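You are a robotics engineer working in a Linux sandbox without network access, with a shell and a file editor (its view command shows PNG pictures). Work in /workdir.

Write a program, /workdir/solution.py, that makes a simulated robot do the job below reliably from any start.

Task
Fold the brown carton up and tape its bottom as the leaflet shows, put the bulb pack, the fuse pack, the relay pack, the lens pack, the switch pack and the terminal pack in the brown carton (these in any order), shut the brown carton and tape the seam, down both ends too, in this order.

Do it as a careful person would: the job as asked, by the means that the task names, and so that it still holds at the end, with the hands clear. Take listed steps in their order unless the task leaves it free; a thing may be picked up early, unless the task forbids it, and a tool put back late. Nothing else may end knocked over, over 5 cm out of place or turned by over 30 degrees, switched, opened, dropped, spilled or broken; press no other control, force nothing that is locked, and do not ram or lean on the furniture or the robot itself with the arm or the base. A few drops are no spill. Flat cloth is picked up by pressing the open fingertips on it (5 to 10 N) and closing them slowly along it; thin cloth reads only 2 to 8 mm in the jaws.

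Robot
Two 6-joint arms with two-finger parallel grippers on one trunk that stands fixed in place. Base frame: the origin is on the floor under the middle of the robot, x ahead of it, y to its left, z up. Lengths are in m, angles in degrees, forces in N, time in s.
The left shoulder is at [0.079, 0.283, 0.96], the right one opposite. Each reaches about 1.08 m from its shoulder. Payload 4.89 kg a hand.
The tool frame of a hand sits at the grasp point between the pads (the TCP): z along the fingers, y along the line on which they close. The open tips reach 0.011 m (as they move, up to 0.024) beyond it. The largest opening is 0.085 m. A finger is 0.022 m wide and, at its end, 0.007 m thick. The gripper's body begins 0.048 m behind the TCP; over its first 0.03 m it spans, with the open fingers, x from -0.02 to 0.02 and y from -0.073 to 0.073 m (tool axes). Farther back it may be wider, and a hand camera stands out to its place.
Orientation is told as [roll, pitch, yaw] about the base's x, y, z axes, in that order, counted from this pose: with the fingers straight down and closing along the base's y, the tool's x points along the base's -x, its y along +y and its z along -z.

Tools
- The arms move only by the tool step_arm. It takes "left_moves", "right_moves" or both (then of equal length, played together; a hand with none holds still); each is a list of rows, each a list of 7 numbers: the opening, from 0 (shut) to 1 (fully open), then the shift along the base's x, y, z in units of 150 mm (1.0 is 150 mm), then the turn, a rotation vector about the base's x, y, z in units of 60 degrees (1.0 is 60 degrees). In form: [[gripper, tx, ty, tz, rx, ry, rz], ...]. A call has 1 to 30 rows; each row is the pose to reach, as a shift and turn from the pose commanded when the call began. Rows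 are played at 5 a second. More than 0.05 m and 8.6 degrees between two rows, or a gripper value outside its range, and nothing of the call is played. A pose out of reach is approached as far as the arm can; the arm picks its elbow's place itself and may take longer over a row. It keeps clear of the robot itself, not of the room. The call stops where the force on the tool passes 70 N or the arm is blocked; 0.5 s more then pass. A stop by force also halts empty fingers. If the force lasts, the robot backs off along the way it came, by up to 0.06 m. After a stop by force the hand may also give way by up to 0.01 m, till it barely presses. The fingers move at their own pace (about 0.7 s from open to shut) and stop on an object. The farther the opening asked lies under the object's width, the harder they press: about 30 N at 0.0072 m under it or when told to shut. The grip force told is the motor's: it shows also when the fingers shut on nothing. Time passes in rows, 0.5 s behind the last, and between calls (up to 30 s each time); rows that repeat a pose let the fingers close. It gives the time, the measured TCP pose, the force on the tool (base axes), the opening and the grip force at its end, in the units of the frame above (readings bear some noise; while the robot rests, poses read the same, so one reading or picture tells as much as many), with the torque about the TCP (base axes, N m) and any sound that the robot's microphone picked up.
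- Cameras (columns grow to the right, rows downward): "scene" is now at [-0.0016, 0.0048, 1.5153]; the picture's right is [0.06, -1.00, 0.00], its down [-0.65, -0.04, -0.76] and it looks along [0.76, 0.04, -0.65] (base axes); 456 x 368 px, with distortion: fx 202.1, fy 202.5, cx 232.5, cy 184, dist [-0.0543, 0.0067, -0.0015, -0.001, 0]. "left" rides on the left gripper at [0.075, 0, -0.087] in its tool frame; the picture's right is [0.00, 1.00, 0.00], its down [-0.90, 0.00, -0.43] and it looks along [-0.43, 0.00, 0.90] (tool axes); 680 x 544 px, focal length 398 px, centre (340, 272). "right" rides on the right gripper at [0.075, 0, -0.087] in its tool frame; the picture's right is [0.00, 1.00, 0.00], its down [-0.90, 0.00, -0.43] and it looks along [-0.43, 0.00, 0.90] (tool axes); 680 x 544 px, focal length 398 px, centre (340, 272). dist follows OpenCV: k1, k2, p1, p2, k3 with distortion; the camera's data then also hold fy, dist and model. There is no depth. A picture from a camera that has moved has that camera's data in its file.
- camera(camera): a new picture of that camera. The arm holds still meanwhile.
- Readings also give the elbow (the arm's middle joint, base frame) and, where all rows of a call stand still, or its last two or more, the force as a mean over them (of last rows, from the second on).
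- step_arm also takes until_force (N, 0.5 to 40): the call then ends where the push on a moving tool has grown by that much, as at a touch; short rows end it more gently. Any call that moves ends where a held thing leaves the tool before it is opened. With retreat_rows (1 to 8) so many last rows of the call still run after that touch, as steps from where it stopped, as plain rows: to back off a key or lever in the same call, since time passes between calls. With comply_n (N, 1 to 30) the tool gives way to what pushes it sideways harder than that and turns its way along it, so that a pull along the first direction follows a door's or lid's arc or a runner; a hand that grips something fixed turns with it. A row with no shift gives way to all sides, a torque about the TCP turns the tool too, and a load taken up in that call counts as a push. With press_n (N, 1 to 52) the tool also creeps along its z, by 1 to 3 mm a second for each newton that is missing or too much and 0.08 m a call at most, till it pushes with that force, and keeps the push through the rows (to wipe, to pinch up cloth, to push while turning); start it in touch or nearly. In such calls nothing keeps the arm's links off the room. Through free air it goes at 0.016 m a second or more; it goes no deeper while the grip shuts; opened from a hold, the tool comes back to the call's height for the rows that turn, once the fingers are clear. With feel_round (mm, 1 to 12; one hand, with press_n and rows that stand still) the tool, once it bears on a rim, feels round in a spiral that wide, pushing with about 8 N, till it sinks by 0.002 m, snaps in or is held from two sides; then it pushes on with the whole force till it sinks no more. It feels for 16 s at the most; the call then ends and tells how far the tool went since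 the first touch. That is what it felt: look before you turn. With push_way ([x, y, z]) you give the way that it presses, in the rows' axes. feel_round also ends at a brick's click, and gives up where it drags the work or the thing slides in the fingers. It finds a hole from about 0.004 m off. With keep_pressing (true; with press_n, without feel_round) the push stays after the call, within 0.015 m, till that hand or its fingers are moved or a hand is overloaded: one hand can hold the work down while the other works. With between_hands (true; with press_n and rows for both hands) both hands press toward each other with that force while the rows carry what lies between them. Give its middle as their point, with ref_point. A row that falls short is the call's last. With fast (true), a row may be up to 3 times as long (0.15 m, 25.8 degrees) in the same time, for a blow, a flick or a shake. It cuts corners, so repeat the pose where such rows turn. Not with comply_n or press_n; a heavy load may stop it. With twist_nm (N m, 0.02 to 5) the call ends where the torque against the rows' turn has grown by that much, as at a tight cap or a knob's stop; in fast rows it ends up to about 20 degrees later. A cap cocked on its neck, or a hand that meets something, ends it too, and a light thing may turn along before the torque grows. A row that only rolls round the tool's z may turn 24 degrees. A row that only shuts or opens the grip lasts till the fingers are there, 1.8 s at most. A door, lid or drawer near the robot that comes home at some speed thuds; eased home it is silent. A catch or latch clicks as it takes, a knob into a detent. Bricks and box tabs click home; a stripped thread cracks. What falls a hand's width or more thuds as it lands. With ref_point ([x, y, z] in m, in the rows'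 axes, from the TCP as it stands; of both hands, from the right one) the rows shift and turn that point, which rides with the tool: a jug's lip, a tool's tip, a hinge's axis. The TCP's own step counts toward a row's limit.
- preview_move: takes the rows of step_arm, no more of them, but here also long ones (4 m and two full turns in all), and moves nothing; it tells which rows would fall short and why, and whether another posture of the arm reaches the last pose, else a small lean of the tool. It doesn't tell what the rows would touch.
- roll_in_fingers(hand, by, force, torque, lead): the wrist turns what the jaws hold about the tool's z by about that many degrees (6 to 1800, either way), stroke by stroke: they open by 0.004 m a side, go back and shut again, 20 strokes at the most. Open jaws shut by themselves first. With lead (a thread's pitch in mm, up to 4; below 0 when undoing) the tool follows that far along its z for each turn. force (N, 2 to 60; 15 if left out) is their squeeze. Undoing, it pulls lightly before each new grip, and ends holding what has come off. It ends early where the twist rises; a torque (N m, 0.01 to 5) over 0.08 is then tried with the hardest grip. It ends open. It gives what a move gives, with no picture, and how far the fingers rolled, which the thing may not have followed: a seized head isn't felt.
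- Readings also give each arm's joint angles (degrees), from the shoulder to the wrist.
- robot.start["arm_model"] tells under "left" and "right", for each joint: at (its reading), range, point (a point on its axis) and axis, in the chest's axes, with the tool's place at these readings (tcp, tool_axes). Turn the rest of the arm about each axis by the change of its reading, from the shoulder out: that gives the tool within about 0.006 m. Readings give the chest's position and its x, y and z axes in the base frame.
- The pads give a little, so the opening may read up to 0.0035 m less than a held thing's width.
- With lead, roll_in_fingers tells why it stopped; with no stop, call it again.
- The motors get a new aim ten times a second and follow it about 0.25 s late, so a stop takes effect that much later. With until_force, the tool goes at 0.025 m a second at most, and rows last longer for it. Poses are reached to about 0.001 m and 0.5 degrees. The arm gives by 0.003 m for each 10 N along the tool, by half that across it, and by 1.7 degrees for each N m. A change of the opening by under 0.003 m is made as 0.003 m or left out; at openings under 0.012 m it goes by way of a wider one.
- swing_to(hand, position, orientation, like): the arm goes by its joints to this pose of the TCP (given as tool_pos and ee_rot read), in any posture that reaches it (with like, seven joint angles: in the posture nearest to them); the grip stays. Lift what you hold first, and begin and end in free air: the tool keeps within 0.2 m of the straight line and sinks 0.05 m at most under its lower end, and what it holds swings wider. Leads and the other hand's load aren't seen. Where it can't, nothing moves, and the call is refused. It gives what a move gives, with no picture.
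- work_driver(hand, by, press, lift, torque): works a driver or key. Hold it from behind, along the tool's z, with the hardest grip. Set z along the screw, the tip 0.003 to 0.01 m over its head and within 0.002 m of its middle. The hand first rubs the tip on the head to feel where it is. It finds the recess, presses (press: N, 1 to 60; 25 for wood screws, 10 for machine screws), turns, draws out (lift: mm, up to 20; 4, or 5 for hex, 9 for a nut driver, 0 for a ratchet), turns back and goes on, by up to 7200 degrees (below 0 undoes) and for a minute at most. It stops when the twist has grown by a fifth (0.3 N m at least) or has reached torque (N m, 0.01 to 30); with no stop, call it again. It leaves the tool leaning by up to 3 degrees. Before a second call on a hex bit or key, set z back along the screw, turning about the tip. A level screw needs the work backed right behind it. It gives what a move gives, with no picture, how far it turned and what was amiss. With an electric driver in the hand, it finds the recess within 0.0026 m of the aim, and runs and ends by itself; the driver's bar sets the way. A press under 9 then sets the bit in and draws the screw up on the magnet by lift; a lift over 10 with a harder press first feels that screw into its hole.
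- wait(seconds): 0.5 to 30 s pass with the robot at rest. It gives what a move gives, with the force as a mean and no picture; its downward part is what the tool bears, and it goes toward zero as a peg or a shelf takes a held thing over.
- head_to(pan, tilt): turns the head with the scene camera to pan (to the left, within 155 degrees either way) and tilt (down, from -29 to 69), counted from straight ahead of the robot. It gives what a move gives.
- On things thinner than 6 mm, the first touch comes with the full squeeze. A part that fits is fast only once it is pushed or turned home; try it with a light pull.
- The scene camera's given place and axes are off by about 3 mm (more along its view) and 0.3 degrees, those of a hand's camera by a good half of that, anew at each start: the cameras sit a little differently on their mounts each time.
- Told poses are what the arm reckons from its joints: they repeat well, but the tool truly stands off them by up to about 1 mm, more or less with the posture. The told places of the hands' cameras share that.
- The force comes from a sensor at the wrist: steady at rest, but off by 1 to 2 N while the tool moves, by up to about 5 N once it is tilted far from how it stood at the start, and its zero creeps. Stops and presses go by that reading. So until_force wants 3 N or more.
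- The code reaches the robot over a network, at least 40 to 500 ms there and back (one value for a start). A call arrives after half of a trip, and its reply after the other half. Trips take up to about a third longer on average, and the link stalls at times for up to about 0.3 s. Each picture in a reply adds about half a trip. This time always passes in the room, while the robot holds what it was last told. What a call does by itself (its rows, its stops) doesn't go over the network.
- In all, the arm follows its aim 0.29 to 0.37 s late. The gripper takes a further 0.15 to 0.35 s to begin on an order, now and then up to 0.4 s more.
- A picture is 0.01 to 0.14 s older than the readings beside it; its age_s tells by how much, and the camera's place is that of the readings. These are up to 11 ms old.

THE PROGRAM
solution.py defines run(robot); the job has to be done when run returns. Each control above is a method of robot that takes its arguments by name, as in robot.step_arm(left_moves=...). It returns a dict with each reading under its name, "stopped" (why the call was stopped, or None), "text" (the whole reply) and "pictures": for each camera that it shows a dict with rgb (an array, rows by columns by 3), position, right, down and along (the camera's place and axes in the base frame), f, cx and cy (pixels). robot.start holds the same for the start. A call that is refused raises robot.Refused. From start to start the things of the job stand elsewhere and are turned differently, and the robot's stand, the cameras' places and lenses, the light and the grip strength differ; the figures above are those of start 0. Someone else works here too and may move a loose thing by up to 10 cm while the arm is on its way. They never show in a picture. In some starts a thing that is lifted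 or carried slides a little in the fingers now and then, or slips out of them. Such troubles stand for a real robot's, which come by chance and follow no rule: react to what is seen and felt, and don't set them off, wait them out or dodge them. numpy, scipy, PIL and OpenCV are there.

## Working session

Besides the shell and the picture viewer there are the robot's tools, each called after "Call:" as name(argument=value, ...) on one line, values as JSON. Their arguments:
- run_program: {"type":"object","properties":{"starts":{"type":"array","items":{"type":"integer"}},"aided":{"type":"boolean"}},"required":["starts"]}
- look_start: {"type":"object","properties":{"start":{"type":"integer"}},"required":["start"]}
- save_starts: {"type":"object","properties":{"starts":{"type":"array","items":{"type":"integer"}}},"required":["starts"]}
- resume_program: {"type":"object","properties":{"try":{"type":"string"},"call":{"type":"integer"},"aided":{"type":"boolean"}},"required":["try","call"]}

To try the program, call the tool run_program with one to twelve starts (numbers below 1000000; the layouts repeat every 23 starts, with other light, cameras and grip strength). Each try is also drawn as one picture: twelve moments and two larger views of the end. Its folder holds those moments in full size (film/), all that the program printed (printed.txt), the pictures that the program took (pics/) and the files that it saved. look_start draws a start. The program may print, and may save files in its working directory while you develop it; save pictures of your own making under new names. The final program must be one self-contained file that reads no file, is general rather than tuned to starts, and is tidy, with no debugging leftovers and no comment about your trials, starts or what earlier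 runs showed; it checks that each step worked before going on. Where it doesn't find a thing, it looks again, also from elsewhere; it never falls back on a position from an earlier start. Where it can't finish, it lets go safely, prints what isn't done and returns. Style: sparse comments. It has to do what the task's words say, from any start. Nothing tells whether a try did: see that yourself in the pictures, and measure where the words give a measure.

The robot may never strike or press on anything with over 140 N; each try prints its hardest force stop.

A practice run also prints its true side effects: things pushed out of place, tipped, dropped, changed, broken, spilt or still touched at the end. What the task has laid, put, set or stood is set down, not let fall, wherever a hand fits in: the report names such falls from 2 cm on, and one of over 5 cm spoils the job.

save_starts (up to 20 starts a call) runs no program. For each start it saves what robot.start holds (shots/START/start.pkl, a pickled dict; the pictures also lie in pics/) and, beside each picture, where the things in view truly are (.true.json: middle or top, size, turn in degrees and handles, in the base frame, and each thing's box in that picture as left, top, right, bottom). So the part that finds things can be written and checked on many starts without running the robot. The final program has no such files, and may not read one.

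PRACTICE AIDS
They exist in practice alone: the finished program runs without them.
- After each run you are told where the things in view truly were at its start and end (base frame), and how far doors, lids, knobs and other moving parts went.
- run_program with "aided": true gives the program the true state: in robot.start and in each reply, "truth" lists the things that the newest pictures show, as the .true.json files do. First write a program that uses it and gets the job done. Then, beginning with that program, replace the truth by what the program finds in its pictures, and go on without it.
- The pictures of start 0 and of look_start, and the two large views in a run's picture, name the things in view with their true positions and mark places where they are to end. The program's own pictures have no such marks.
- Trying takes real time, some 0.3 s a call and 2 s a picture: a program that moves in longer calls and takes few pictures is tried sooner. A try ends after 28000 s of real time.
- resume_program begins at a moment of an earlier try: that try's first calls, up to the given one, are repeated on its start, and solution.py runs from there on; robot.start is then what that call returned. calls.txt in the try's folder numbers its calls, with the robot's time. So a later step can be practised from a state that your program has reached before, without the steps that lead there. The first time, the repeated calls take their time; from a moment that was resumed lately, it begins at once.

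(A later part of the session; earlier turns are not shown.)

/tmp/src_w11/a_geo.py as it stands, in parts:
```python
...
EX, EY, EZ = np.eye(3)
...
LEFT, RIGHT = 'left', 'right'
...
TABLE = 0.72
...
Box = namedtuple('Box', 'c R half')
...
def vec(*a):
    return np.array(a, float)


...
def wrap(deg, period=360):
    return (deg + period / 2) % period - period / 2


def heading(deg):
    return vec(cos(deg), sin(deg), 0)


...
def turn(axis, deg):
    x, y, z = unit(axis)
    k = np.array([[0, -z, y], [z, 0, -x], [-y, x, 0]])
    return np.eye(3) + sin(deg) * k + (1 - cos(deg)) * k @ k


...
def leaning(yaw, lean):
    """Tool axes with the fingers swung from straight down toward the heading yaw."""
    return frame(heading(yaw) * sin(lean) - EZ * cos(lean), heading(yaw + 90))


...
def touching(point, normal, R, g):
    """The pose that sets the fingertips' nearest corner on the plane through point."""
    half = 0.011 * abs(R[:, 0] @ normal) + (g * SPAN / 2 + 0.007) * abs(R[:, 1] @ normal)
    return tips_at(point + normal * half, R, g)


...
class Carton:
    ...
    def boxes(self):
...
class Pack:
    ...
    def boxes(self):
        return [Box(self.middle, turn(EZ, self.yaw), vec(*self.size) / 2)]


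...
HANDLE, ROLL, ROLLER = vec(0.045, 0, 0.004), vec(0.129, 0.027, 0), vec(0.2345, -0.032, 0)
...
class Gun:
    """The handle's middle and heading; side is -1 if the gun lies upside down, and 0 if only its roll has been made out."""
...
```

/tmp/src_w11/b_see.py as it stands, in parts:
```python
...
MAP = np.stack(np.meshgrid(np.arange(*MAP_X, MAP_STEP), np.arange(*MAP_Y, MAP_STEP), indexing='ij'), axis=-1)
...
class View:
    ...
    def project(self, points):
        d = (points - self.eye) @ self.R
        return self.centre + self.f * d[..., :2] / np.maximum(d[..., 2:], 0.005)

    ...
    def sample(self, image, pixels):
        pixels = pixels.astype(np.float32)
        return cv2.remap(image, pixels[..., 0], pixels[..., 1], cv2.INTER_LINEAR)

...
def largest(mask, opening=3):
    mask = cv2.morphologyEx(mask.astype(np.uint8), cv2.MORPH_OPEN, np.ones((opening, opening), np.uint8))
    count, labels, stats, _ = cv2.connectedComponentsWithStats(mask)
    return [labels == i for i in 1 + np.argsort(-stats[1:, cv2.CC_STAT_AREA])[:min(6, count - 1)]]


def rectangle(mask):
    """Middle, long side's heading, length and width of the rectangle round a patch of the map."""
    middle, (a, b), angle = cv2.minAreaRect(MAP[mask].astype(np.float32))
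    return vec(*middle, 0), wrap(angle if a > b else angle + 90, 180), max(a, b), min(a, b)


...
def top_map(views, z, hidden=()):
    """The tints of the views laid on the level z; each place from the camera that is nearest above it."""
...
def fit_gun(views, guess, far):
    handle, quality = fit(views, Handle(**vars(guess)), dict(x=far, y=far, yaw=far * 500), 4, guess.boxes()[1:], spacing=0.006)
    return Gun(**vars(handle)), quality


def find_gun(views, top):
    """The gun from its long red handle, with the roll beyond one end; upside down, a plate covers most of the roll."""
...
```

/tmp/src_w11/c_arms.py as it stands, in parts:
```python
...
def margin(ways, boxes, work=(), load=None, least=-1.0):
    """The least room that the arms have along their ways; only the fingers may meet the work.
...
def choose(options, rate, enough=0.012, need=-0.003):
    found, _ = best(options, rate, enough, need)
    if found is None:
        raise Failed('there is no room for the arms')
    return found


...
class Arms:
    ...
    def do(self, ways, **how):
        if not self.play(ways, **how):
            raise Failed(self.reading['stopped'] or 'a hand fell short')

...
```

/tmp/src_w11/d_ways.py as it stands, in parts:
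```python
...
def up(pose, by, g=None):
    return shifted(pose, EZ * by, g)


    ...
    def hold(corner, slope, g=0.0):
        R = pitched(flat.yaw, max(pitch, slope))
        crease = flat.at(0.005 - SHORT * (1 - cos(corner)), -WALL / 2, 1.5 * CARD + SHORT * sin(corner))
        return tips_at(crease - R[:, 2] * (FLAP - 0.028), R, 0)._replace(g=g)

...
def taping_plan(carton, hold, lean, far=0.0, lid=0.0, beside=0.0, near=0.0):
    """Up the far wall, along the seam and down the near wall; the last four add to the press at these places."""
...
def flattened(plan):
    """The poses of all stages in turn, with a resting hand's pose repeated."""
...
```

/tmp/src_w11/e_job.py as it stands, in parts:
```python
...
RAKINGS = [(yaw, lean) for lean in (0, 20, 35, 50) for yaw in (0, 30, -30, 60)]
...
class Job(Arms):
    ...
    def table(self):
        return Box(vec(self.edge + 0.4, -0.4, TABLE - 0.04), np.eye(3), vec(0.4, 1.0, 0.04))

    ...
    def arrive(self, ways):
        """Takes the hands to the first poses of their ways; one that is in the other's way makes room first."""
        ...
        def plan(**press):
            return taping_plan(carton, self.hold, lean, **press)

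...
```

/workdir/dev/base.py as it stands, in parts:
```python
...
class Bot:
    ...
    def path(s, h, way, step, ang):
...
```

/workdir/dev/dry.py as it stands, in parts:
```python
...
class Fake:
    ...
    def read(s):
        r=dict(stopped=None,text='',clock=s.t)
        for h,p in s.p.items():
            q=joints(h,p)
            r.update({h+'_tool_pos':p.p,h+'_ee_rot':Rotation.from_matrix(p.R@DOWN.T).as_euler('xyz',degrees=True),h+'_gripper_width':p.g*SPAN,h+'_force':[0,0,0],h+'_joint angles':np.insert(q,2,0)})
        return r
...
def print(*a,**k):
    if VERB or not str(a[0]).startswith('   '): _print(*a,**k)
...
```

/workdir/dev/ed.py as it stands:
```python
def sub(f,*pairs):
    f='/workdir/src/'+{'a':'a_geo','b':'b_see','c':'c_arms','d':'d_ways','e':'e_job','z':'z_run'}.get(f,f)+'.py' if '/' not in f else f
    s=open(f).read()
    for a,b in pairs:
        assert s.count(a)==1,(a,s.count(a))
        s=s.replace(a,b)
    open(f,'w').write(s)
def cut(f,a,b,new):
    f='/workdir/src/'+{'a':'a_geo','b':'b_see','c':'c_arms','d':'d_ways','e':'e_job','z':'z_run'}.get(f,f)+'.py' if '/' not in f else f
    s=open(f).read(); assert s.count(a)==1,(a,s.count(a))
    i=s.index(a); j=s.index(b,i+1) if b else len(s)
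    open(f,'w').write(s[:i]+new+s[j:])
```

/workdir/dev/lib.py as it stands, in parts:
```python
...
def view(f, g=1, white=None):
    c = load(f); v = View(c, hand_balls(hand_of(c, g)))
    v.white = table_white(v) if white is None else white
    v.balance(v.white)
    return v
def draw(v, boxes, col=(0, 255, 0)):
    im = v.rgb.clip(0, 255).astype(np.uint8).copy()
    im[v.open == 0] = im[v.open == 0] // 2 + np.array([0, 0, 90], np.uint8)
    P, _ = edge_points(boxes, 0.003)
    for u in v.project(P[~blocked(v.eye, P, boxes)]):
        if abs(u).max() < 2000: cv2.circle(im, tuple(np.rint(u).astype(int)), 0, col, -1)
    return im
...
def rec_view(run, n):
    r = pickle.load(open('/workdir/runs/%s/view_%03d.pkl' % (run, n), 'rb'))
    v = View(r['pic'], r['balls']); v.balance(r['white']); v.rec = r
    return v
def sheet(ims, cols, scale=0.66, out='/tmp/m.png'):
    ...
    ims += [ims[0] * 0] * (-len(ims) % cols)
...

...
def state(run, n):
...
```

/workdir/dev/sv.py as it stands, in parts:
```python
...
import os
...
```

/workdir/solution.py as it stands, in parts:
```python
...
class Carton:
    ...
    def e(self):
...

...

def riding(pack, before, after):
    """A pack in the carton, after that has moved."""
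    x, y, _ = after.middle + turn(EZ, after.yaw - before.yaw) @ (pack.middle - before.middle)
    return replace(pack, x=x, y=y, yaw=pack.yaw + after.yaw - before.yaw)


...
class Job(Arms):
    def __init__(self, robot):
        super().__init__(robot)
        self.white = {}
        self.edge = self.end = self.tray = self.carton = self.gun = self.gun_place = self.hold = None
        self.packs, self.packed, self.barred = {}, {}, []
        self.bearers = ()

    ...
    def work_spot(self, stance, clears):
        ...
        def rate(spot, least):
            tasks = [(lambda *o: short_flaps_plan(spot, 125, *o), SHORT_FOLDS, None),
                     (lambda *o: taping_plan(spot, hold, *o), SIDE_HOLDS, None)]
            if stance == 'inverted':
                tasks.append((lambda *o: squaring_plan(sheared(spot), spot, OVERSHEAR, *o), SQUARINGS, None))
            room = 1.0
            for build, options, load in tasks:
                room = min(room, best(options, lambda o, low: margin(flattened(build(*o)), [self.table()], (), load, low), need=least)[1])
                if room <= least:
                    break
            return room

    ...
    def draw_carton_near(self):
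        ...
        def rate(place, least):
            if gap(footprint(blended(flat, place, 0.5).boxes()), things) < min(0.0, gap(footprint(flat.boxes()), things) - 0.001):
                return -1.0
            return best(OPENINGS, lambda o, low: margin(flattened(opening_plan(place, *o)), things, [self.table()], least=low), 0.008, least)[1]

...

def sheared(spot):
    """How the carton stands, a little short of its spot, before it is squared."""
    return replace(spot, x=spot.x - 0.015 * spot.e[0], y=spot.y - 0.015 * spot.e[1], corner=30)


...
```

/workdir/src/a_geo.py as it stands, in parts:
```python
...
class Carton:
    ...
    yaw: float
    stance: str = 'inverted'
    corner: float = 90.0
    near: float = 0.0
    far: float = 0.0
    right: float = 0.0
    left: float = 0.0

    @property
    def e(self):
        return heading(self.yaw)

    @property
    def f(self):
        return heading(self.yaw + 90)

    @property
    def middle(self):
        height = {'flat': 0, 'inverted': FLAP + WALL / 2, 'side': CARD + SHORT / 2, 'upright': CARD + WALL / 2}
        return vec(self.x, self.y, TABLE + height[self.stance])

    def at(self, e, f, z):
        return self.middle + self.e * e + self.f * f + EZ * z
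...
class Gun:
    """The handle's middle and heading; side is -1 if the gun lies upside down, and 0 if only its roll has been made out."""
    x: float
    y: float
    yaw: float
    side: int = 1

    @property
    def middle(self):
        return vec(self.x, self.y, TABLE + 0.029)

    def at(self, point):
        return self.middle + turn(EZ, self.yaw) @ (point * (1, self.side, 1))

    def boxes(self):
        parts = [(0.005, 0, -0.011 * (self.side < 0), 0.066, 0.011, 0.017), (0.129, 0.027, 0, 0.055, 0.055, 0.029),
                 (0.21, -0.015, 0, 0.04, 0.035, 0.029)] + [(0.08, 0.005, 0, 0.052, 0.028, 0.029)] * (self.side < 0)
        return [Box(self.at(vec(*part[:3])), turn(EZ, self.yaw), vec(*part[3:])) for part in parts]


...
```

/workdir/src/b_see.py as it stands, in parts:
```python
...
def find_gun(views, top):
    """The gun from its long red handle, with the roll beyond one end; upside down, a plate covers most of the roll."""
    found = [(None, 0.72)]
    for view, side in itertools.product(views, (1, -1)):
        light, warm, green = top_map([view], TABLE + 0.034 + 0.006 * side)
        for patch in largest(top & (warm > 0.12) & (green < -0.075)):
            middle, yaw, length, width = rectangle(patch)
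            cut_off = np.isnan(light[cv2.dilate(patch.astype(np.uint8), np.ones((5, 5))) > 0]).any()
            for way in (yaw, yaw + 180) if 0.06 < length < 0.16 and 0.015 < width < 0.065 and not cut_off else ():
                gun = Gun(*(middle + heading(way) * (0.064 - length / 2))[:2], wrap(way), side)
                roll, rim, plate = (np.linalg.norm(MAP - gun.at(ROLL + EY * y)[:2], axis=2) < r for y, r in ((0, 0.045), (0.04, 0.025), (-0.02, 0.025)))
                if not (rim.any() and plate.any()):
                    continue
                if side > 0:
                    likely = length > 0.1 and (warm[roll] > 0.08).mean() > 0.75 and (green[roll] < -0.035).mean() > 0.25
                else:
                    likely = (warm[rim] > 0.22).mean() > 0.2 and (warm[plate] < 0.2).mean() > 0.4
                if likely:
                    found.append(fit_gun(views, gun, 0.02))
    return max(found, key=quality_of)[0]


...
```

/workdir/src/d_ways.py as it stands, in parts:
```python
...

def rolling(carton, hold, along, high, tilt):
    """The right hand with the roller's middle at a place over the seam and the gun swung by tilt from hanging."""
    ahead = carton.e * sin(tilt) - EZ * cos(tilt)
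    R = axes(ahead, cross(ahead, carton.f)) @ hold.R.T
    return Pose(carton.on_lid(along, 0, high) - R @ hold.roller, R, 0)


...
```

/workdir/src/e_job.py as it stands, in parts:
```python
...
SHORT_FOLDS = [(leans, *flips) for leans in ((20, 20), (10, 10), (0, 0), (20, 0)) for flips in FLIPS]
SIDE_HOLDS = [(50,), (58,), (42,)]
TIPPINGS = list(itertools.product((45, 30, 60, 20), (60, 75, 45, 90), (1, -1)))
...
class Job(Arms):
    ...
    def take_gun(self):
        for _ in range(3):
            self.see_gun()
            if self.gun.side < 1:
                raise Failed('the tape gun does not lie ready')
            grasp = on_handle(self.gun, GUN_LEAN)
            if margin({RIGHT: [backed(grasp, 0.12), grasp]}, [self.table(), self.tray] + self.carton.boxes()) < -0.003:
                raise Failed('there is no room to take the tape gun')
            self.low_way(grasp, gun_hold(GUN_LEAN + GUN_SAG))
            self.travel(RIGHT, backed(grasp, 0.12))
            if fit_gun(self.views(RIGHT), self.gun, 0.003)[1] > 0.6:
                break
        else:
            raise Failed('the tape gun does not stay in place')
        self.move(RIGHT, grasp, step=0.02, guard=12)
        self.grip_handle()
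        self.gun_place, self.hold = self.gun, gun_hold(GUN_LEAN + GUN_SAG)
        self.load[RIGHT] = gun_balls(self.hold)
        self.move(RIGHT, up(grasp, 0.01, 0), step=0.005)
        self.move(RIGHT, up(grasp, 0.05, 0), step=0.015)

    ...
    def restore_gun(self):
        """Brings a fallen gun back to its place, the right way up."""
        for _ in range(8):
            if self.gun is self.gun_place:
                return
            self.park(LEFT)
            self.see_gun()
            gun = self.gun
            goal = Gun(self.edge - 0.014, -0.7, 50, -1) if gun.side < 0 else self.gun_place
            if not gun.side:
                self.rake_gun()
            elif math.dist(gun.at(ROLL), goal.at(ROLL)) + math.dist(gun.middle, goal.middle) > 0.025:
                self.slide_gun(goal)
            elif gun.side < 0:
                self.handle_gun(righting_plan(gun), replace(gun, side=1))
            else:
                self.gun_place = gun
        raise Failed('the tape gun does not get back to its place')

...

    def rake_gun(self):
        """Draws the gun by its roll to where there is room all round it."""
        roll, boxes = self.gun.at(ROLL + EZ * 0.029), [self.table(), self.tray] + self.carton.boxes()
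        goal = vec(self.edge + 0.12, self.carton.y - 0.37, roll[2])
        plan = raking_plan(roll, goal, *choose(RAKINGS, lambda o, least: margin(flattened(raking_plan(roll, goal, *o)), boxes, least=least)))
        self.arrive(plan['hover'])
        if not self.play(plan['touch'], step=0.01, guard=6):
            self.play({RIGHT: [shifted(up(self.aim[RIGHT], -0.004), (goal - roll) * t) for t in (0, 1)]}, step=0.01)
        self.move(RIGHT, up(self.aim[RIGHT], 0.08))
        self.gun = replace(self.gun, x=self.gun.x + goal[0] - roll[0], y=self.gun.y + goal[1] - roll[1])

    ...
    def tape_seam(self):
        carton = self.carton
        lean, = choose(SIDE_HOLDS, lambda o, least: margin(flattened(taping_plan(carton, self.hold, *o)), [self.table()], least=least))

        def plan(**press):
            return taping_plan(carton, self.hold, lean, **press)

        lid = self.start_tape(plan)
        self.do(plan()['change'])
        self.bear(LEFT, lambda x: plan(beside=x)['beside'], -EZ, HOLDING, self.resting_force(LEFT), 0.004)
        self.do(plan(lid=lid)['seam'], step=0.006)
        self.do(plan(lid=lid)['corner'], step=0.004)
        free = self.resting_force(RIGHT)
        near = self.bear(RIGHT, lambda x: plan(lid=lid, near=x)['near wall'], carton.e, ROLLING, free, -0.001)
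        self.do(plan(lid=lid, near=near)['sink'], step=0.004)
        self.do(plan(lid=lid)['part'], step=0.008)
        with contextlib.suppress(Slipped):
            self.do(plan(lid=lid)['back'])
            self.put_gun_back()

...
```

```bash
cd /workdir && cat dev/lib.py | head -60; cat > /tmp/an3.py <<'EOF'
exec(open('/workdir/dev/lib.py').read())
import re
out=[]
for f in sorted(glob.glob('/workdir/runs/06[345]*/log.txt')):
    run=f.split('/')[-2]
    for m in re.finditer(r'== #(\d+) \S+ tape_seam',open(f).read()):
        st=state(run,int(m[1])); c,hold=st['carton'],st['hold']
        T=Box(vec(st['edge'] + 0.4, -0.4, TABLE - 0.04), np.eye(3), vec(0.4, 1.0, 0.04))
        out.append(([round(1000*margin(flattened(taping_plan(c,hold,l)),[T])) for l in (50,58,42,66)],run,c.stance,round(c.x,3),round(c.y,3),round(c.yaw,1),np.round(hold.roller*1000)))
for o in sorted(out,key=lambda o:o[0][0])[:10]: print(*o)
print(len(out),np.median([o[0][0] for o in out])); print([o for o in out if o[1]=='065_start60'])
EOF
python3 /tmp/an3.py
```

```text
import glob, json, sys, time
import numpy as np
from PIL import Image
np.set_printoptions(linewidth=200, suppress=True, precision=4)
for f in sorted(glob.glob('/workdir/src/[a-y]_*.py')):
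    exec(compile(open(f).read(), f, 'exec'), globals())
def load(f):
    c = json.load(open(f.replace('.png', '.json')))
    c['rgb'] = np.array(Image.open(f).convert('RGB'))
    return c
def hand_of(c, g):
    R = np.column_stack([c['right'], c['down'], c['along']]) @ np.column_stack([(0, 1, 0), (-0.903, 0, -0.43), (-0.43, 0, 0.903)]).T
    return Pose(vec(*c['position']) - R @ vec(0.075, 0, -0.087), R, g)
def view(f, g=1, white=None):
    c = load(f); v = View(c, hand_balls(hand_of(c, g)))
    v.white = table_white(v) if white is None else white
    v.balance(v.white)
    return v
def draw(v, boxes, col=(0, 255, 0)):
    im = v.rgb.clip(0, 255).astype(np.uint8).copy()
    im[v.open == 0] = im[v.open == 0] // 2 + np.array([0, 0, 90], np.uint8)
    P, _ = edge_points(boxes, 0.003)
    for u in v.project(P[~blocked(v.eye, P, boxes)]):
        if abs(u).max() < 2000: cv2.circle(im, tuple(np.rint(u).astype(int)), 0, col, -1)
    return im
import pickle
def rec_view(run, n):
    r = pickle.load(open('/workdir/runs/%s/view_%03d.pkl' % (run, n), 'rb'))
    v = View(r['pic'], r['balls']); v.balance(r['white']); v.rec = r
    return v
def sheet(ims, cols, scale=0.66, out='/tmp/m.png'):
    ims = [cv2.resize(i, None, fx=scale, fy=scale, interpolation=cv2.INTER_AREA) for i in ims]
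    ims += [ims[0] * 0] * (-len(ims) % cols)
    Image.fromarray(np.vstack([np.hstack(ims[i:i + cols]) for i in range(0, len(ims), cols)])).save(out)

def thaw(v):
    if isinstance(v, tuple) and len(v) == 3 and isinstance(v[0], str) and v[0] == '@': return globals()[v[1]](**v[2])
    if isinstance(v, dict): return {k: thaw(x) for k, x in v.items()}
    return v
def state(run, n):
    return thaw(pickle.load(open('/workdir/runs/%s/state_%03d.pkl' % (run, n), 'rb')))
[-3, -2, -10, -2] 065_start60 upright 0.782 -0.135 -48.4 [-116.  -32.  153.]
[2, 8, -6, 11] 065_start69 inverted 0.786 -0.125 -46.2 [-113.  -32.  147.]
[9, 16, -1000, 18] 063_start44 upright 0.834 -0.194 -49.4 [-141.  -32.  122.]
[12, 19, -1000, 18] 065_start71 upright 0.794 -0.266 -49.1 [-147.  -32.  111.]
[14, 20, 5, 24] 064_start55 inverted 0.784 -0.126 -47.5 [-130.  -32.  139.]
[14, 22, 3, 27] 065_start67 inverted 0.798 -0.163 -46.5 [-129.  -32.  153.]
[15, 22, 4, 24] 065_start67 upright 0.827 -0.203 -48.4 [-136.  -32.  137.]
[22, 29, 10, 29] 063_start48 upright 0.779 -0.269 -49.2 [-153.  -32.  113.]
[22, 15, 23, 8] 064_start58 upright 0.686 -0.146 -49.0 [-134.  -32.  139.]
[25, 28, 17, 29] 064_start55 upright 0.793 -0.139 -48.4 [-132.  -32.  138.]
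67 44.0
[([59, 51, 48, 30], '065_start60', 'inverted', 0.77, -0.126, -48.0, array([-149.,  -32.,  114.])), ([-3, -2, -10, -2], '065_start60', 'upright', 0.782, -0.135, -48.4, array([-116.,  -32.,  153.]))]
```

```bash
cd /workdir && python3 - <<'EOF'
exec(open('/workdir/dev/ed.py').read())
sub('e',("SIDE_HOLDS = [(50,), (58,), (42,)]","SIDE_HOLDS = [(50,), (58,), (42,), (66,)]"),
 ("[self.table()], least=least))\n\n        def plan(**press)","[self.table()], least=least), 0.018)\n\n        def plan(**press)"))
sub('a',('''    """The handle's middle and heading; side is -1 if the gun lies upside down, and 0 if only its roll has been made out."""''',
'''    """The handle's middle and heading; side is -1 if the gun lies upside down, and 0 if only its roll has been made out.

    A gun that stands does so on its roll's rim and its handle's end."""'''),
("""    side: int = 1

""","""    side: int = 1
    stands: bool = False

"""),
("""    def at(self, point):
        return self.middle + turn(EZ, self.yaw) @ (point * (1, self.side, 1))
""","""    @property
    def R(self):
        return turn(EZ, self.yaw) @ turn(EY, -21 * self.stands) @ turn(EX, -90 * self.stands)

    def at(self, point):
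        return self.middle + self.R @ (point * (1, self.side, 1))
"""),
("turn(EZ, self.yaw), vec(*part[3:]))","self.R, vec(*part[3:]))"))
EOF
cat > /tmp/an4.py <<'EOF'
exec(open('/workdir/dev/lib.py').read())
run='065_start65'; st=state(run,152); ims=[]
top=(MAP[...,0]>st['edge']-.18)&(MAP[...,0]<st['edge']+.63)
for n in (156,159,162,165,168,176,179,182,185,188,196,199,202,215,218,392):
    v=rec_view(run,n); light,warm,green=top_map([v],TABLE+0.04)
    for patch in largest(top & (warm > 0.12) & (green < -0.075)):
        middle,yaw,length,width=rectangle(patch)
        cut_off = np.isnan(light[cv2.dilate(patch.astype(np.uint8), np.ones((5, 5))) > 0]).any()
        if not(0.05<length<.2 and 0.012<width<.07): continue
        R=[fit_gun([v],Gun(*(middle + heading(way) * (0.064 - length / 2))[:2], wrap(way), 1, True),0.02) for way in (yaw,yaw+180)]
        print(n,middle[:2],round(yaw),round(length,3),round(width,3),cut_off,[(round(g.x,3),round(g.y,3),round(g.yaw),round(q,2)) for g,q in R])
        if n in (156,168,176,188,196,392): ims.append(draw(v,R[1][0].boxes()))
sheet(ims[:6],3,.62)
EOF
python3 /tmp/an4.py
```

```text
156 [ 1.0402 -0.2468] 34 0.089 0.045 False [(1.077, -0.232, 30, 0.72), (1.047, -0.246, -145, 0.84)]
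159 [ 1.0403 -0.247 ] 37 0.094 0.043 False [(1.071, -0.229, 32, 0.74), (1.046, -0.245, -147, 0.9)]
162 [ 1.0408 -0.2482] 34 0.093 0.044 False [(1.071, -0.231, 29, 0.74), (1.046, -0.246, -145, 0.88)]
165 [ 1.0405 -0.2483] 34 0.092 0.044 False [(1.074, -0.232, 26, 0.68), (1.047, -0.245, -145, 0.86)]
168 [ 1.0407 -0.2495] 34 0.097 0.043 False [(1.067, -0.233, 31, 0.79), (1.046, -0.245, -147, 0.91)]
179 [ 1.0879 -0.2872] 23 0.117 0.017 True [(1.101, -0.27, 19, 0.71), (1.109, -0.267, -158, 0.77)]
182 [ 1.0625 -0.2699] 14 0.146 0.058 False [(1.075, -0.268, 5, 0.82), (1.098, -0.261, -154, 0.86)]
182 [ 0.9422 -0.3504] 27 0.088 0.022 False [(0.95, -0.342, 33, 0.62), (0.901, -0.357, -157, 0.64)]
185 [ 1.0644 -0.2835] 17 0.144 0.047 False [(1.071, -0.285, 19, 0.8), (1.098, -0.275, -161, 0.88)]
188 [ 1.0631 -0.2833] 18 0.14 0.046 False [(1.068, -0.286, 19, 0.74), (1.093, -0.277, -160, 0.88)]
196 [ 0.8359 -0.4863] -2 0.106 0.046 False [(0.854, -0.493, -5, 0.77), (0.844, -0.493, 180, 0.91)]
199 [ 0.8369 -0.4877] -2 0.115 0.044 False [(0.837, -0.492, -5, 0.73), (0.844, -0.493, 180, 0.9)]
202 [ 0.8369 -0.4877] -2 0.115 0.044 False [(0.837, -0.492, -5, 0.74), (0.844, -0.493, 180, 0.91)]
215 [ 0.8359 -0.4866] -2 0.106 0.046 False [(0.854, -0.493, -5, 0.76), (0.844, -0.493, 180, 0.91)]
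218 [ 0.8369 -0.4873] -2 0.115 0.044 False [(0.838, -0.492, -4, 0.73), (0.844, -0.493, 180, 0.91)]
392 [ 0.755  -0.5182] -3 0.12 0.044 False [(0.745, -0.522, -7, 0.81), (0.761, -0.522, 180, 0.89)]
```

View /tmp/m.png

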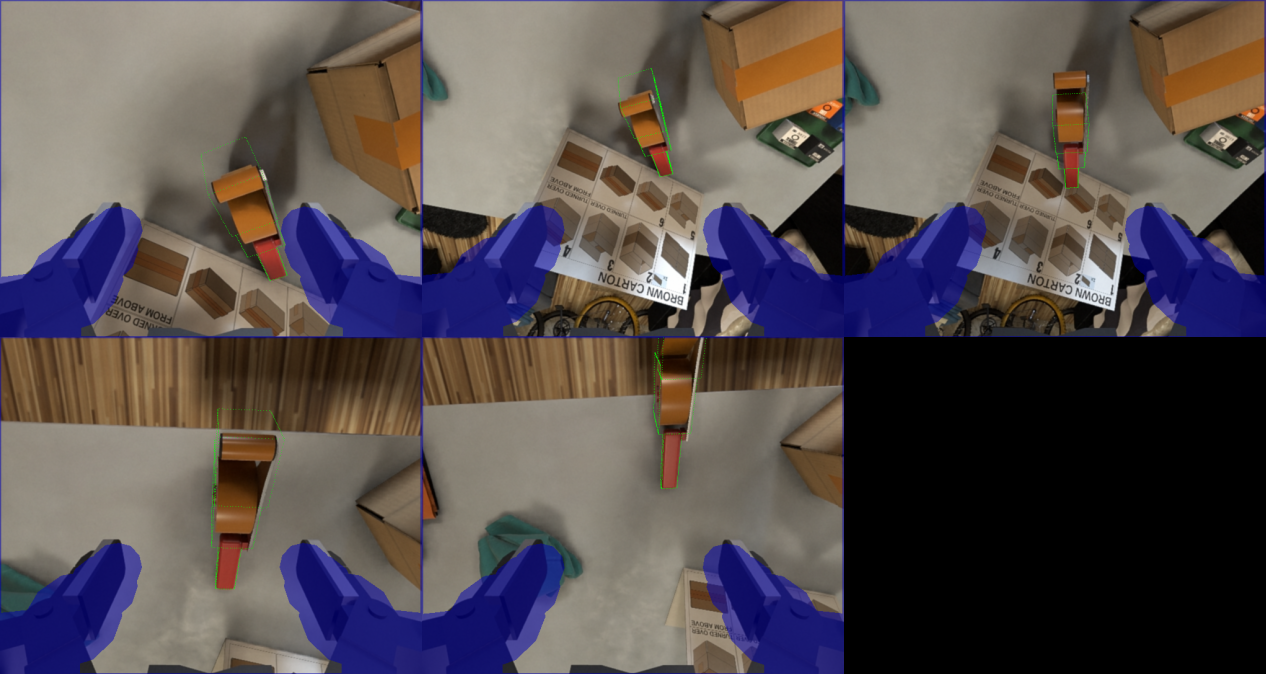

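```bash
cd /workdir && python3 - <<'EOF'
exec(open('/workdir/dev/ed.py').read())
sub('b',('''    """The gun from its long red handle, with the roll beyond one end; upside down, a plate covers most of the roll."""
''','''    """The gun from its long red handle, with the roll beyond one end.

    Upside down, a plate covers most of the roll; if the gun stands, the roll is narrow."""
'''),
("for view, side in itertools.product(views, (1, -1)):","for view, (side, stands) in itertools.product(views, ((1, False), (-1, False), (1, True))):"),
("wrap(way), side)\n","wrap(way), side, stands)\n"),
("""                if side > 0:
""","""                if stands:
                    points = vec([gun.at(ROLL + off) for off in (-0.05 * EY, 0.066 * EZ, -0.066 * EZ)])
                    crown, *beside = view.sample(view.tint, view.project(points))[0, :, 1]
                    likely = crown > 0.25 and max(beside) < 0.2
                elif side > 0:
"""))
sub('d',('''def rolling(carton''','''def toppling_plan(gun, yaw, lean):
    """The fingers sweep across the roll of a standing gun, high enough to pass over it once it lies on its plate."""
    first, last = (touching(gun.at(ROLL + EZ * off) + EZ * 0.03, EZ, leaning(yaw, lean), 0) for off in (0.075, -0.02))
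    return {'hover': {RIGHT: [up(first, 0.09)]}, 'sweep': {RIGHT: [first, last, up(last, 0.09)]}}


def rolling(carton'''))
sub('e',("""            if not gun.side:
                self.rake_gun()
""","""            if gun.stands:
                self.topple_gun()
            elif not gun.side:
                self.rake_gun()
"""),
("if self.gun.side < 1:","if self.gun.side < 1 or self.gun.stands:"),
("""    def rake_gun(self):""","""    def topple_gun(self):
        gun, boxes = self.gun, [self.table(), self.tray] + self.carton.boxes()
        plan = toppling_plan(gun, *choose(RAKINGS, lambda o, least: margin(flattened(toppling_plan(gun, *o)), boxes, least=least)))
        self.arrive(plan['hover'])
        self.do(plan['sweep'], step=0.01, guard=10)
        self.gun = replace(gun, stands=False)

    def rake_gun(self):"""))
EOF
cat > /tmp/an4.py <<'EOF'
exec(open('/workdir/dev/lib.py').read())
import re,os
run='065_start65'; st=state(run,152); ims=[]
top=(MAP[...,0]>st['edge']-.18)&(MAP[...,0]<st['edge']+.63)
for n in (156,159,162,165,168,176,179,182,185,188,196,199,202,215,218,392):
    g=find_gun([rec_view(run,n)],top); print(n,g and (round(g.x,3),round(g.y,3),round(g.yaw),g.side,g.stands),end='; ')
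cnt=0
for f in sorted(glob.glob('/workdir/runs/0[456]*/log.txt')):
    run=f.split('/')[-2]
    if run=='065_start65': continue
    L=open(f).read()
    M=list(re.finditer(r'#(\d+) gun \((.*?)\) *(-?\d)?',L))
    for m in M if len(M)>2 or run<'054' else M[:1]:
        if not os.path.exists('/workdir/runs/%s/view_%03d.pkl'%(run,int(m[1]))): continue
        g=find_gun([rec_view(run,int(m[1]))],top); cnt+=1
        if not g or g.stands or g.side<0: print('\n',run,m[0],g and (round(g.x,3),round(g.y,3),round(g.yaw),g.side,g.stands),end='')
print('\n',cnt)
EOF
python3 /tmp/an4.py | cut -c1-900 | tail -30; grep -n "rake_gun" dev/wrap.py | cut -c1-300
```

```text
156 (1.047, -0.246, -145, 1, True); 159 (1.046, -0.245, -147, 1, True); 162 (1.046, -0.246, -145, 1, True); 165 (1.047, -0.245, -145, 1, True); 168 (1.046, -0.245, -147, 1, True); 176 None; 179 None; 182 None; 185 (1.098, -0.275, -161, 1, True); 188 None; 196 (0.844, -0.493, 180, 1, True); 199 (0.844, -0.493, 180, 1, True); 202 (0.844, -0.493, 180, 1, True); 215 (0.844, -0.493, 180, 1, True); 218 (0.844, -0.493, 180, 1, True); 392 (0.761, -0.522, 180, 1, True); 
 051_start0 #130 gun ('(1.1196 -0.5636 169.6) (1.12, -0.564, 170, -1, False)
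 051_start0 #138 gun ('(0.9422 -0.5405 171.8) (0.942, -0.54, 172, -1, False)
 051_start0 #149 gun ('(0.6578 -0.7017 50.3) (0.658, -0.702, 50, -1, False)
 051_start6 #126 gun ('(1.0675 -0.6330 147.8) (1.068, -0.633, 148, -1, False)
 051_start6 #134 gun ('(0.8952 -0.6970 147.8) (0.895, -0.697, 148, -1, False)
 051_start6 #145 gun ('(0.6727 -0.5289 -28.8) (0.673, -0.529, -29, -1, False)
 051_start6 #154 gun ('(0.6603 -0.7003 50.1) (0.66, -0.7, 50, -1, False)
 051_start6 #194 gun ('(1.0220 -0.3601 -161.7) (1.022, -0.36, -162, -1, False)
 051_start6 #205 gun ('(0.8371 -0.3385 -76.3) (0.837, -0.338, -76, -1, False)
 051_start6 #213 gun ('(0.7953 -0.4582 -76.9) (0.795, -0.458, -77, -1, False)
 051_start6 #223 gun ('(0.6595 -0.7003 50.9) (0.659, -0.7, 51, -1, False)
 051_start6 #262 gun ('(1.0419 -0.6015 -168.1) (1.042, -0.601, -168, -1, False)
 051_start6 #270 gun ('(0.9394 -0.5944 -171.7) (0.939, -0.594, -172, -1, False)
 051_start6 #281 gun ('(0.6586 -0.7003 49.7) (0.659, -0.7, 50, -1, False)
 150
```

```bash
cd /workdir && cat dev/build; grep -n "slide_gun\|for name in" dev/wrap.py | cut -c1-400; dev/build restore_gun,turn_over 065_start65/state_152.pkl
```

```text
#!/usr/bin/env python3
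# build [steps,comma,separated|all] [state file]
import sys,glob
src=''.join(open(f).read() for f in sorted(glob.glob('/workdir/src/[a-z]_*.py')))
if len(sys.argv)>1:
    steps=sys.argv[1]; res=sys.argv[2] if len(sys.argv)>2 else ''
    if res and not res.startswith('/'): res='/workdir/runs/'+res
    src+='\nRESUME=%r\nTRACE=%r\n'%(res,open('/workdir/dev/trace.txt').read().split())
    src+=open('/workdir/dev/wrap.py').read()
    if steps.endswith('.py'): src+='\n'+open(steps).read()
    else: src+='\ndef script(job):\n'+''.join('    job.%s\n'%(s if '(' in s else s+'()') for s in steps.split(','))
open('/workdir/solution.py','w').write(src); compile(src,'solution.py','exec'); print(len(src.splitlines()),'lines')
2422 lines
```

Call:
resume_program(try="065_start65", call=152)

```text
start 65: the program ran to its end; ended at 698 s after 103 calls; force stops 0; side effects: none; picture: runs/066_start65/film.png
truly, at the start (base frame, m): bulb pack middle [0.756, 0.131, 0.742], turned -99.0 degrees; brown carton inside top [0.783, -0.167, 0.798], turned -102.0 degrees; fuse pack middle [0.739, 0.046, 0.742], turned -104.0 degrees; relay pack middle [0.834, 0.116, 0.742], turned -100.0 degrees; lens pack middle [0.818, 0.031, 0.742], turned -97.0 degrees; switch pack middle [0.913, 0.1, 0.742], turned -103.0 degrees; terminal pack middle [0.896, 0.016, 0.742], turned -101.0 degrees; brown carton back bottom flap middle [0.708, -0.304, 0.731], turned to 0.0 degrees (shut 90.0, open 0.0); brown carton front bottom flap middle [0.74, -0.157, 0.722], turned to 0.0 degrees (shut 90.0, open 0.0); brown carton left bottom flap middle [0.75, -0.129, 0.728], turned to 0.0 degrees (shut 90.0, open 0.0); brown carton back wall middle [0.792, -0.322, 0.731], turned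 to 178.0 degrees (shut 90.0, open 0.0); brown carton left wall middle [0.831, -0.146, 0.728], turned to 2.0 degrees (shut 90.0, open 0.0); brown carton back top flap middle [0.877, -0.341, 0.731], turned to 0.0 degrees (shut 90.0, open 0.0); green packing tray middle [0.826, 0.073, 0.726], turned -101.0 degrees
truly, at the end (base frame, m): brown carton middle [0.805, -0.167, 0.77], turned -88.0 degrees; bulb pack middle [0.756, 0.131, 0.742], turned -99.0 degrees; brown carton inside top [0.728, -0.17, 0.728], turned -88.0 degrees; fuse pack middle [0.739, 0.046, 0.742], turned -104.0 degrees; relay pack middle [0.834, 0.116, 0.742], turned -100.0 degrees; lens pack middle [0.818, 0.031, 0.742], turned -97.0 degrees; switch pack middle [0.913, 0.1, 0.742], turned -103.0 degrees; terminal pack middle [0.896, 0.016, 0.742], turned -101.0 degrees; brown carton back top flap middle [0.652, -0.174, 0.856], turned to 1.0 degrees (shut 90.0, open 0.0); brown carton left top flap middle [0.725, -0.064, 0.852], turned to -0.0 degrees (shut 90.0, open 0.0); brown carton right top flap middle [0.731, -0.277, 0.852], turned to 1.4 degrees (shut 90.0, open 0.0); brown carton front top flap middle [0.805, -0.167, 0.856], turned to 0.4 degrees (shut 90.0, open 0.0); brown carton left wall middle [0.725, -0.064, 0.77], turned to 88.9 degrees (shut 90.0, open 0.0); brown carton back wall middle [0.651, -0.174, 0.77], turned to 91.1 degrees (shut 90.0, open 0.0); brown carton right wall middle [0.731, -0.278, 0.77], turned to 88.9 degrees (shut 90.0, open 0.0); brown carton left bottom flap middle [0.727, -0.102, 0.726], turned to 89.8 degrees (shut 90.0, open 0.0)
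truly, parts that move: brown carton back bottom flap turns from 90 (shut) to 0 (open) degrees: 0 at the start, -17.8 to 90.3 on the way, 90.1 at the end; brown carton front bottom flap turns from 90 (shut) to 0 (open) degrees: 0 at the start, 0 to 90.3 on the way, 90.1 at the end; brown carton left bottom flap turns from 90 (shut) to 0 (open) degrees: 0 at the start, -0.3 to 93.2 on the way, 89.8 at the end; brown carton back wall turns from 90 (shut) to 0 (open) degrees: 178 at the start, 45 to 178 on the way, 91.1 at the end; brown carton left wall turns from 90 (shut) to 0 (open) degrees: 2 at the start, 2 to 135 on the way, 88.9 at the end; brown carton back top flap turns from 90 (shut) to 0 (open) degrees: 0 at the start, -0.3 to 4 on the way, 1 at the end; brown carton left top flap turns from 90 (shut) to 0 (open) degrees: 0 at the start, -0.4 to 0 on the way, -0 at the end; brown carton front top flap turns from 90 (shut) to 0 (open) degrees: 0 at the start, -0.3 to 3.6 on the way, 0.4 at the end
OK
```

```bash
cd /workdir && grep "gun\|stopped" runs/066_start65/log.txt | cut -c1-130 | head -30; ls runs/066_start65 | grep view | head -12 | tr '\n' ' '; python3 dev/sv.py 066_start65 $(ls runs/066_start65 | grep view | head -6 | sed 's/view_0*//;s/.pkl//')
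```

```text
== #152 t403 restore_gun inv(0.7297 -0.1568 -49.8 c90 n90 f90 r90 l90) 12:17
   #156 gun (1.0472 -0.2454 -144.7) 1
   #162 gun (0.9888 -0.1549 -151.4) 1
== #162 t438 rake_gun inv(0.7297 -0.1568 -49.8 c90 n90 f90 r90 l90) 12:17
   #164 stopped in row 10 (right hand): the force on the tool changed by as much as was asked; the commanded pose now lies on the 
   #171 gun (0.8514 -0.4385 -152.4) 1
== #171 t468 handle_gun inv(0.7297 -0.1568 -49.8 c90 n90 f90 r90 l90) 12:18
   #182 gun (0.7230 -0.6522 10.6) 1
view_156.pkl view_162.pkl view_171.pkl view_182.pkl view_187.pkl view_188.pkl view_194.pkl view_195.pkl view_201.pkl view_202.pkl view_223.pkl view_224.pkl 
```

View /tmp/m.png

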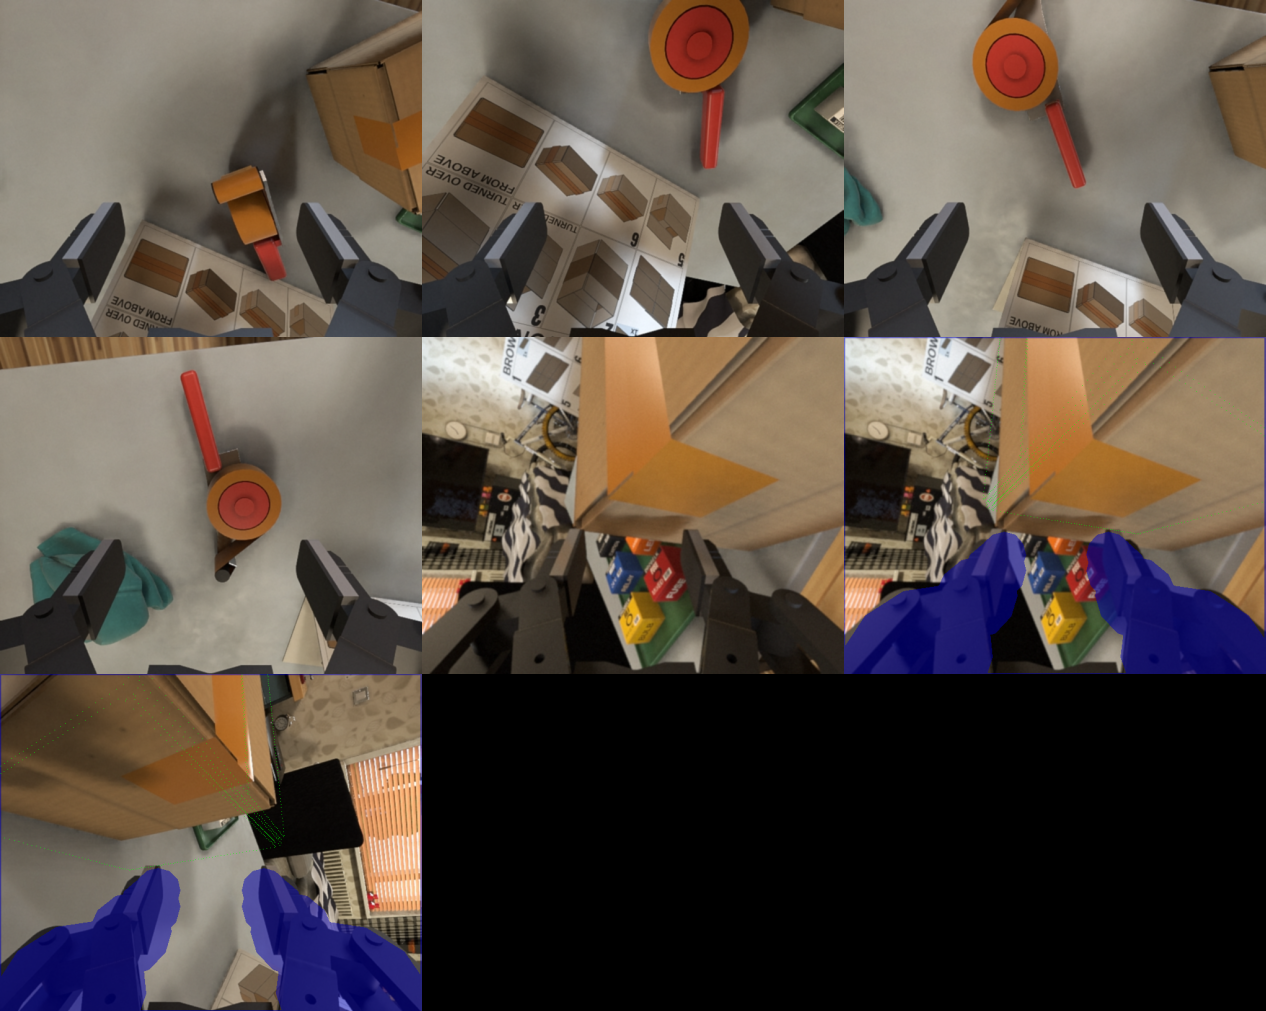

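```bash
cd /workdir && python3 - <<'EOF'
exec(open('/workdir/dev/ed.py').read())
SH='''def sheared(spot):
    """How the carton stands, a little short of its spot, before it is squared."""
    return replace(spot, x=spot.x - 0.015 * spot.e[0], y=spot.y - 0.015 * spot.e[1], corner=30)
'''
sub('e',("\n\n"+SH,""),("def riding(pack",SH+"\n\ndef riding(pack"),
("SHORT_FOLDS, None),","SHORT_FOLDS),"),("SIDE_HOLDS, None)]","SIDE_HOLDS)]"),("SQUARINGS, None))","SQUARINGS))"),
("for build, options, load in tasks:","for build, options in tasks:"),("[self.table()], (), load, low)","[self.table()], least=low)"),
("self.carton = self.gun = self.gun_place","self.carton = self.spot = self.gun = self.gun_place"))
EOF
dev/build; tail -25 solution.py; awk 'length>130{c++} length>140{d++} END{print c,d}' solution.py; awk 'length>132{print FILENAME":"FNR": "$0}' src/*.py | cut -c1-190; python3 -m pyflakes solution.py 2>&1 | head; python3 - <<'EOF'
import ast,re
s=open('/workdir/solution.py').read(); t=ast.parse(s)
names=[n.name for n in ast.walk(t) if isinstance(n,(ast.FunctionDef,ast.ClassDef))]+[x.id for n in t.body if isinstance(n,ast.Assign) for x in ast.walk(n.targets[0]) if isinstance(x,ast.Name)]
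print([n for n in names if len(re.findall(r'\b%s\b'%n,s))<2])
EOF
grep -n "#" solution.py | grep -v -- "-----" | cut -c1-170
```

```text
2203 lines
        """Takes the steps in turn, each up to four times; returns those that are not done and the reason."""
        steps = [('fold the carton up', self.fold_up), ('tape its bottom', self.seal), ('put the tape gun aside', self.restore_gun),
                 ('turn the carton over', self.turn_over), ('open it wide', self.open_wide), ('put the packs in', self.pack_up),
                 ('shut it and tape the seam', self.seal), ('put the tape gun back', self.restore_gun), ('take the hands away', self.withdraw)]
        failures = []
        while steps and len(failures) < 4:
            try:
                if failures:
                    self.let_go()
                    self.look_again()
                steps[0][1]()
                steps, failures = steps[1:], []
            except (Failed, self.robot.Refused) as failure:
                failures.append(str(failure))
        return [name for name, _ in steps], failures


def run(robot):
    job = Job(robot)
    undone, reasons = job.work()
    if undone:
        for ending in (job.let_go, job.withdraw):
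            with contextlib.suppress(Failed, robot.Refused):
                ending()
        print('Not done: %s (%s).' % (', '.join(undone), reasons[0]))
26 10
src/a_geo.py:291:             layers = (-0.075, 0.105, 0.124, 0.0018, 0.0018), (0.075, 0.105, 0.124, 0.009, 0.003), (-0.105, 0.075, 0.12, 0.0075, 0.003)
src/b_see.py:110:         score = np.where(rim[:, None], np.tanh(sharp / 0.06) * (1 - 0.7 * np.tanh(clutter / (sharp + 0.05))), 0.3 * np.tanh(sharp / 0.06))
src/b_see.py:263:                 roll, rim, plate = (np.linalg.norm(MAP - gun.at(ROLL + EY * y)[:2], axis=2) < r for y, r in ((0, 0.045), (0.04, 0.025), (-0.02, 0.025)))
src/b_see.py:292:     'switch': lambda light, warm, green: (light < 0.58) & (np.abs(green) < 0.035) & (warm > -0.11) & (warm < 0.11 + 0.1 * (light < 0.2)),
src/d_ways.py:43:     way = [tips_at(blended(flat, goal, t).at(0, 0, 2 * CARD - 0.002), leaning(blended(flat, goal, t).yaw + 90, 0), 1) for t in np.linspace(0, 1, 6)]
src/d_ways.py:76:         'leave': {LEFT: [shifted(pin(35, 0), EZ * 0.03 - e * 0.01 + homeward * 0.015), shifted(pin(35, 0), EZ * 0.1 + homeward * 0.08)]},
src/d_ways.py:86:         'swing': {RIGHT: [Pose(start.p + EZ * 0.085, pitched(yaw, 20), 0), Pose(vec(*start.p[:2], goal.p[2] + 0.06), pitched(yaw, 55), 0),
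src/d_ways.py:195:     return {'hover': {RIGHT: [backed(way[0], 0.09)]}, 'reach': {RIGHT: way[:1]}, 'carry': {RIGHT: [pose._replace(g=0) for pose in way]},
src/d_ways.py:264:         'rise': gun((a, -0.002, -15), *((a - 0.009 * (1 - cos(t)), top - 0.0095 * (1 - sin(t)), t / 6 - 15) for t in (20, 45, 70, 90))),
src/d_ways.py:267:         'change': {LEFT: [up(straddling(carton, 90), 0.025), Pose(carton.on_lid(-0.07, 0.06, 0.06), side.R, 0), up(side, 0.035), up(side, 0.01)]},
src/d_ways.py:303:             'carry': carry, 'set': [at(1, 0)], 'leave': [shifted(at(1, 0), out_then * 0.025), shifted(at(1, 0.05), out_then * 0.035)]}
src/e_job.py:142:         """Measures the carton's place and the angles named in free; searches round, also for the other guesses, if it is not there."""
src/e_job.py:202:                 room = min(room, best(options, lambda o, low: margin(flattened(build(*o)), [self.table()], least=low), need=least)[1])
src/e_job.py:217:             return best(OPENINGS, lambda o, low: margin(flattened(opening_plan(place, *o)), things, [self.table()], least=low), 0.008, least)[1]
src/e_job.py:224:             goal = choose((spot for clear in (0.025, 0.012, 0.002) for spot in self.spots(flat, yaws, (0.12, 0.14, 0.1), clear)), rate, 0.008)
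src/e_job.py:465:         plan = raking_plan(roll, goal, *choose(RAKINGS, lambda o, least: margin(flattened(raking_plan(roll, goal, *o)), boxes, least=least)))
src/e_job.py:514:         lean, = choose(SIDE_HOLDS, lambda o, least: margin(flattened(taping_plan(carton, self.hold, *o)), [self.table()], least=least), 0.018)
src/e_job.py:643:         for target, distance, radius in ((place, 0.3, 0.22), (self.carton.middle, 0.36, 0.2), (place, 0.45, 0.4), (self.carton.middle, 0.5, 0.5)):
src/e_job.py:693:             if gap(footprint(berth.pack.boxes()), others) > -0.002 and all(math.dist(berth.pack.middle, p) > 0.015 for p in self.barred):
src/e_job.py:699:         places = [vec(self.edge + inset, y, TABLE) for inset in np.arange(0.045, 0.3, 0.02) for y in np.arange(self.gun.y, self.end - 0.05, 0.02)]
src/e_job.py:877:                  ('shut it and tape the seam', self.seal), ('put the tape gun back', self.restore_gun), ('take the hands away', self.withdraw)]
python3.13: No module named pyflakes
['run', 'ROLL_RADIUS', 'TAPE']
324:# The tape gun's own axes: x along the handle toward the head, y toward the roll, z along the roll's axis.
467:        # an outline has a plain ground outside it, unlike print
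474:        # card is warmer than the table, but not than the floor in front of it
906:                # close to its ends, a way need not have more room than they have
935:# Each plan is a dict of stages, and each stage gives the poses for one hand or for both.
1015:    # the carton's foot drags till it hangs, and is then swung out to the left
```

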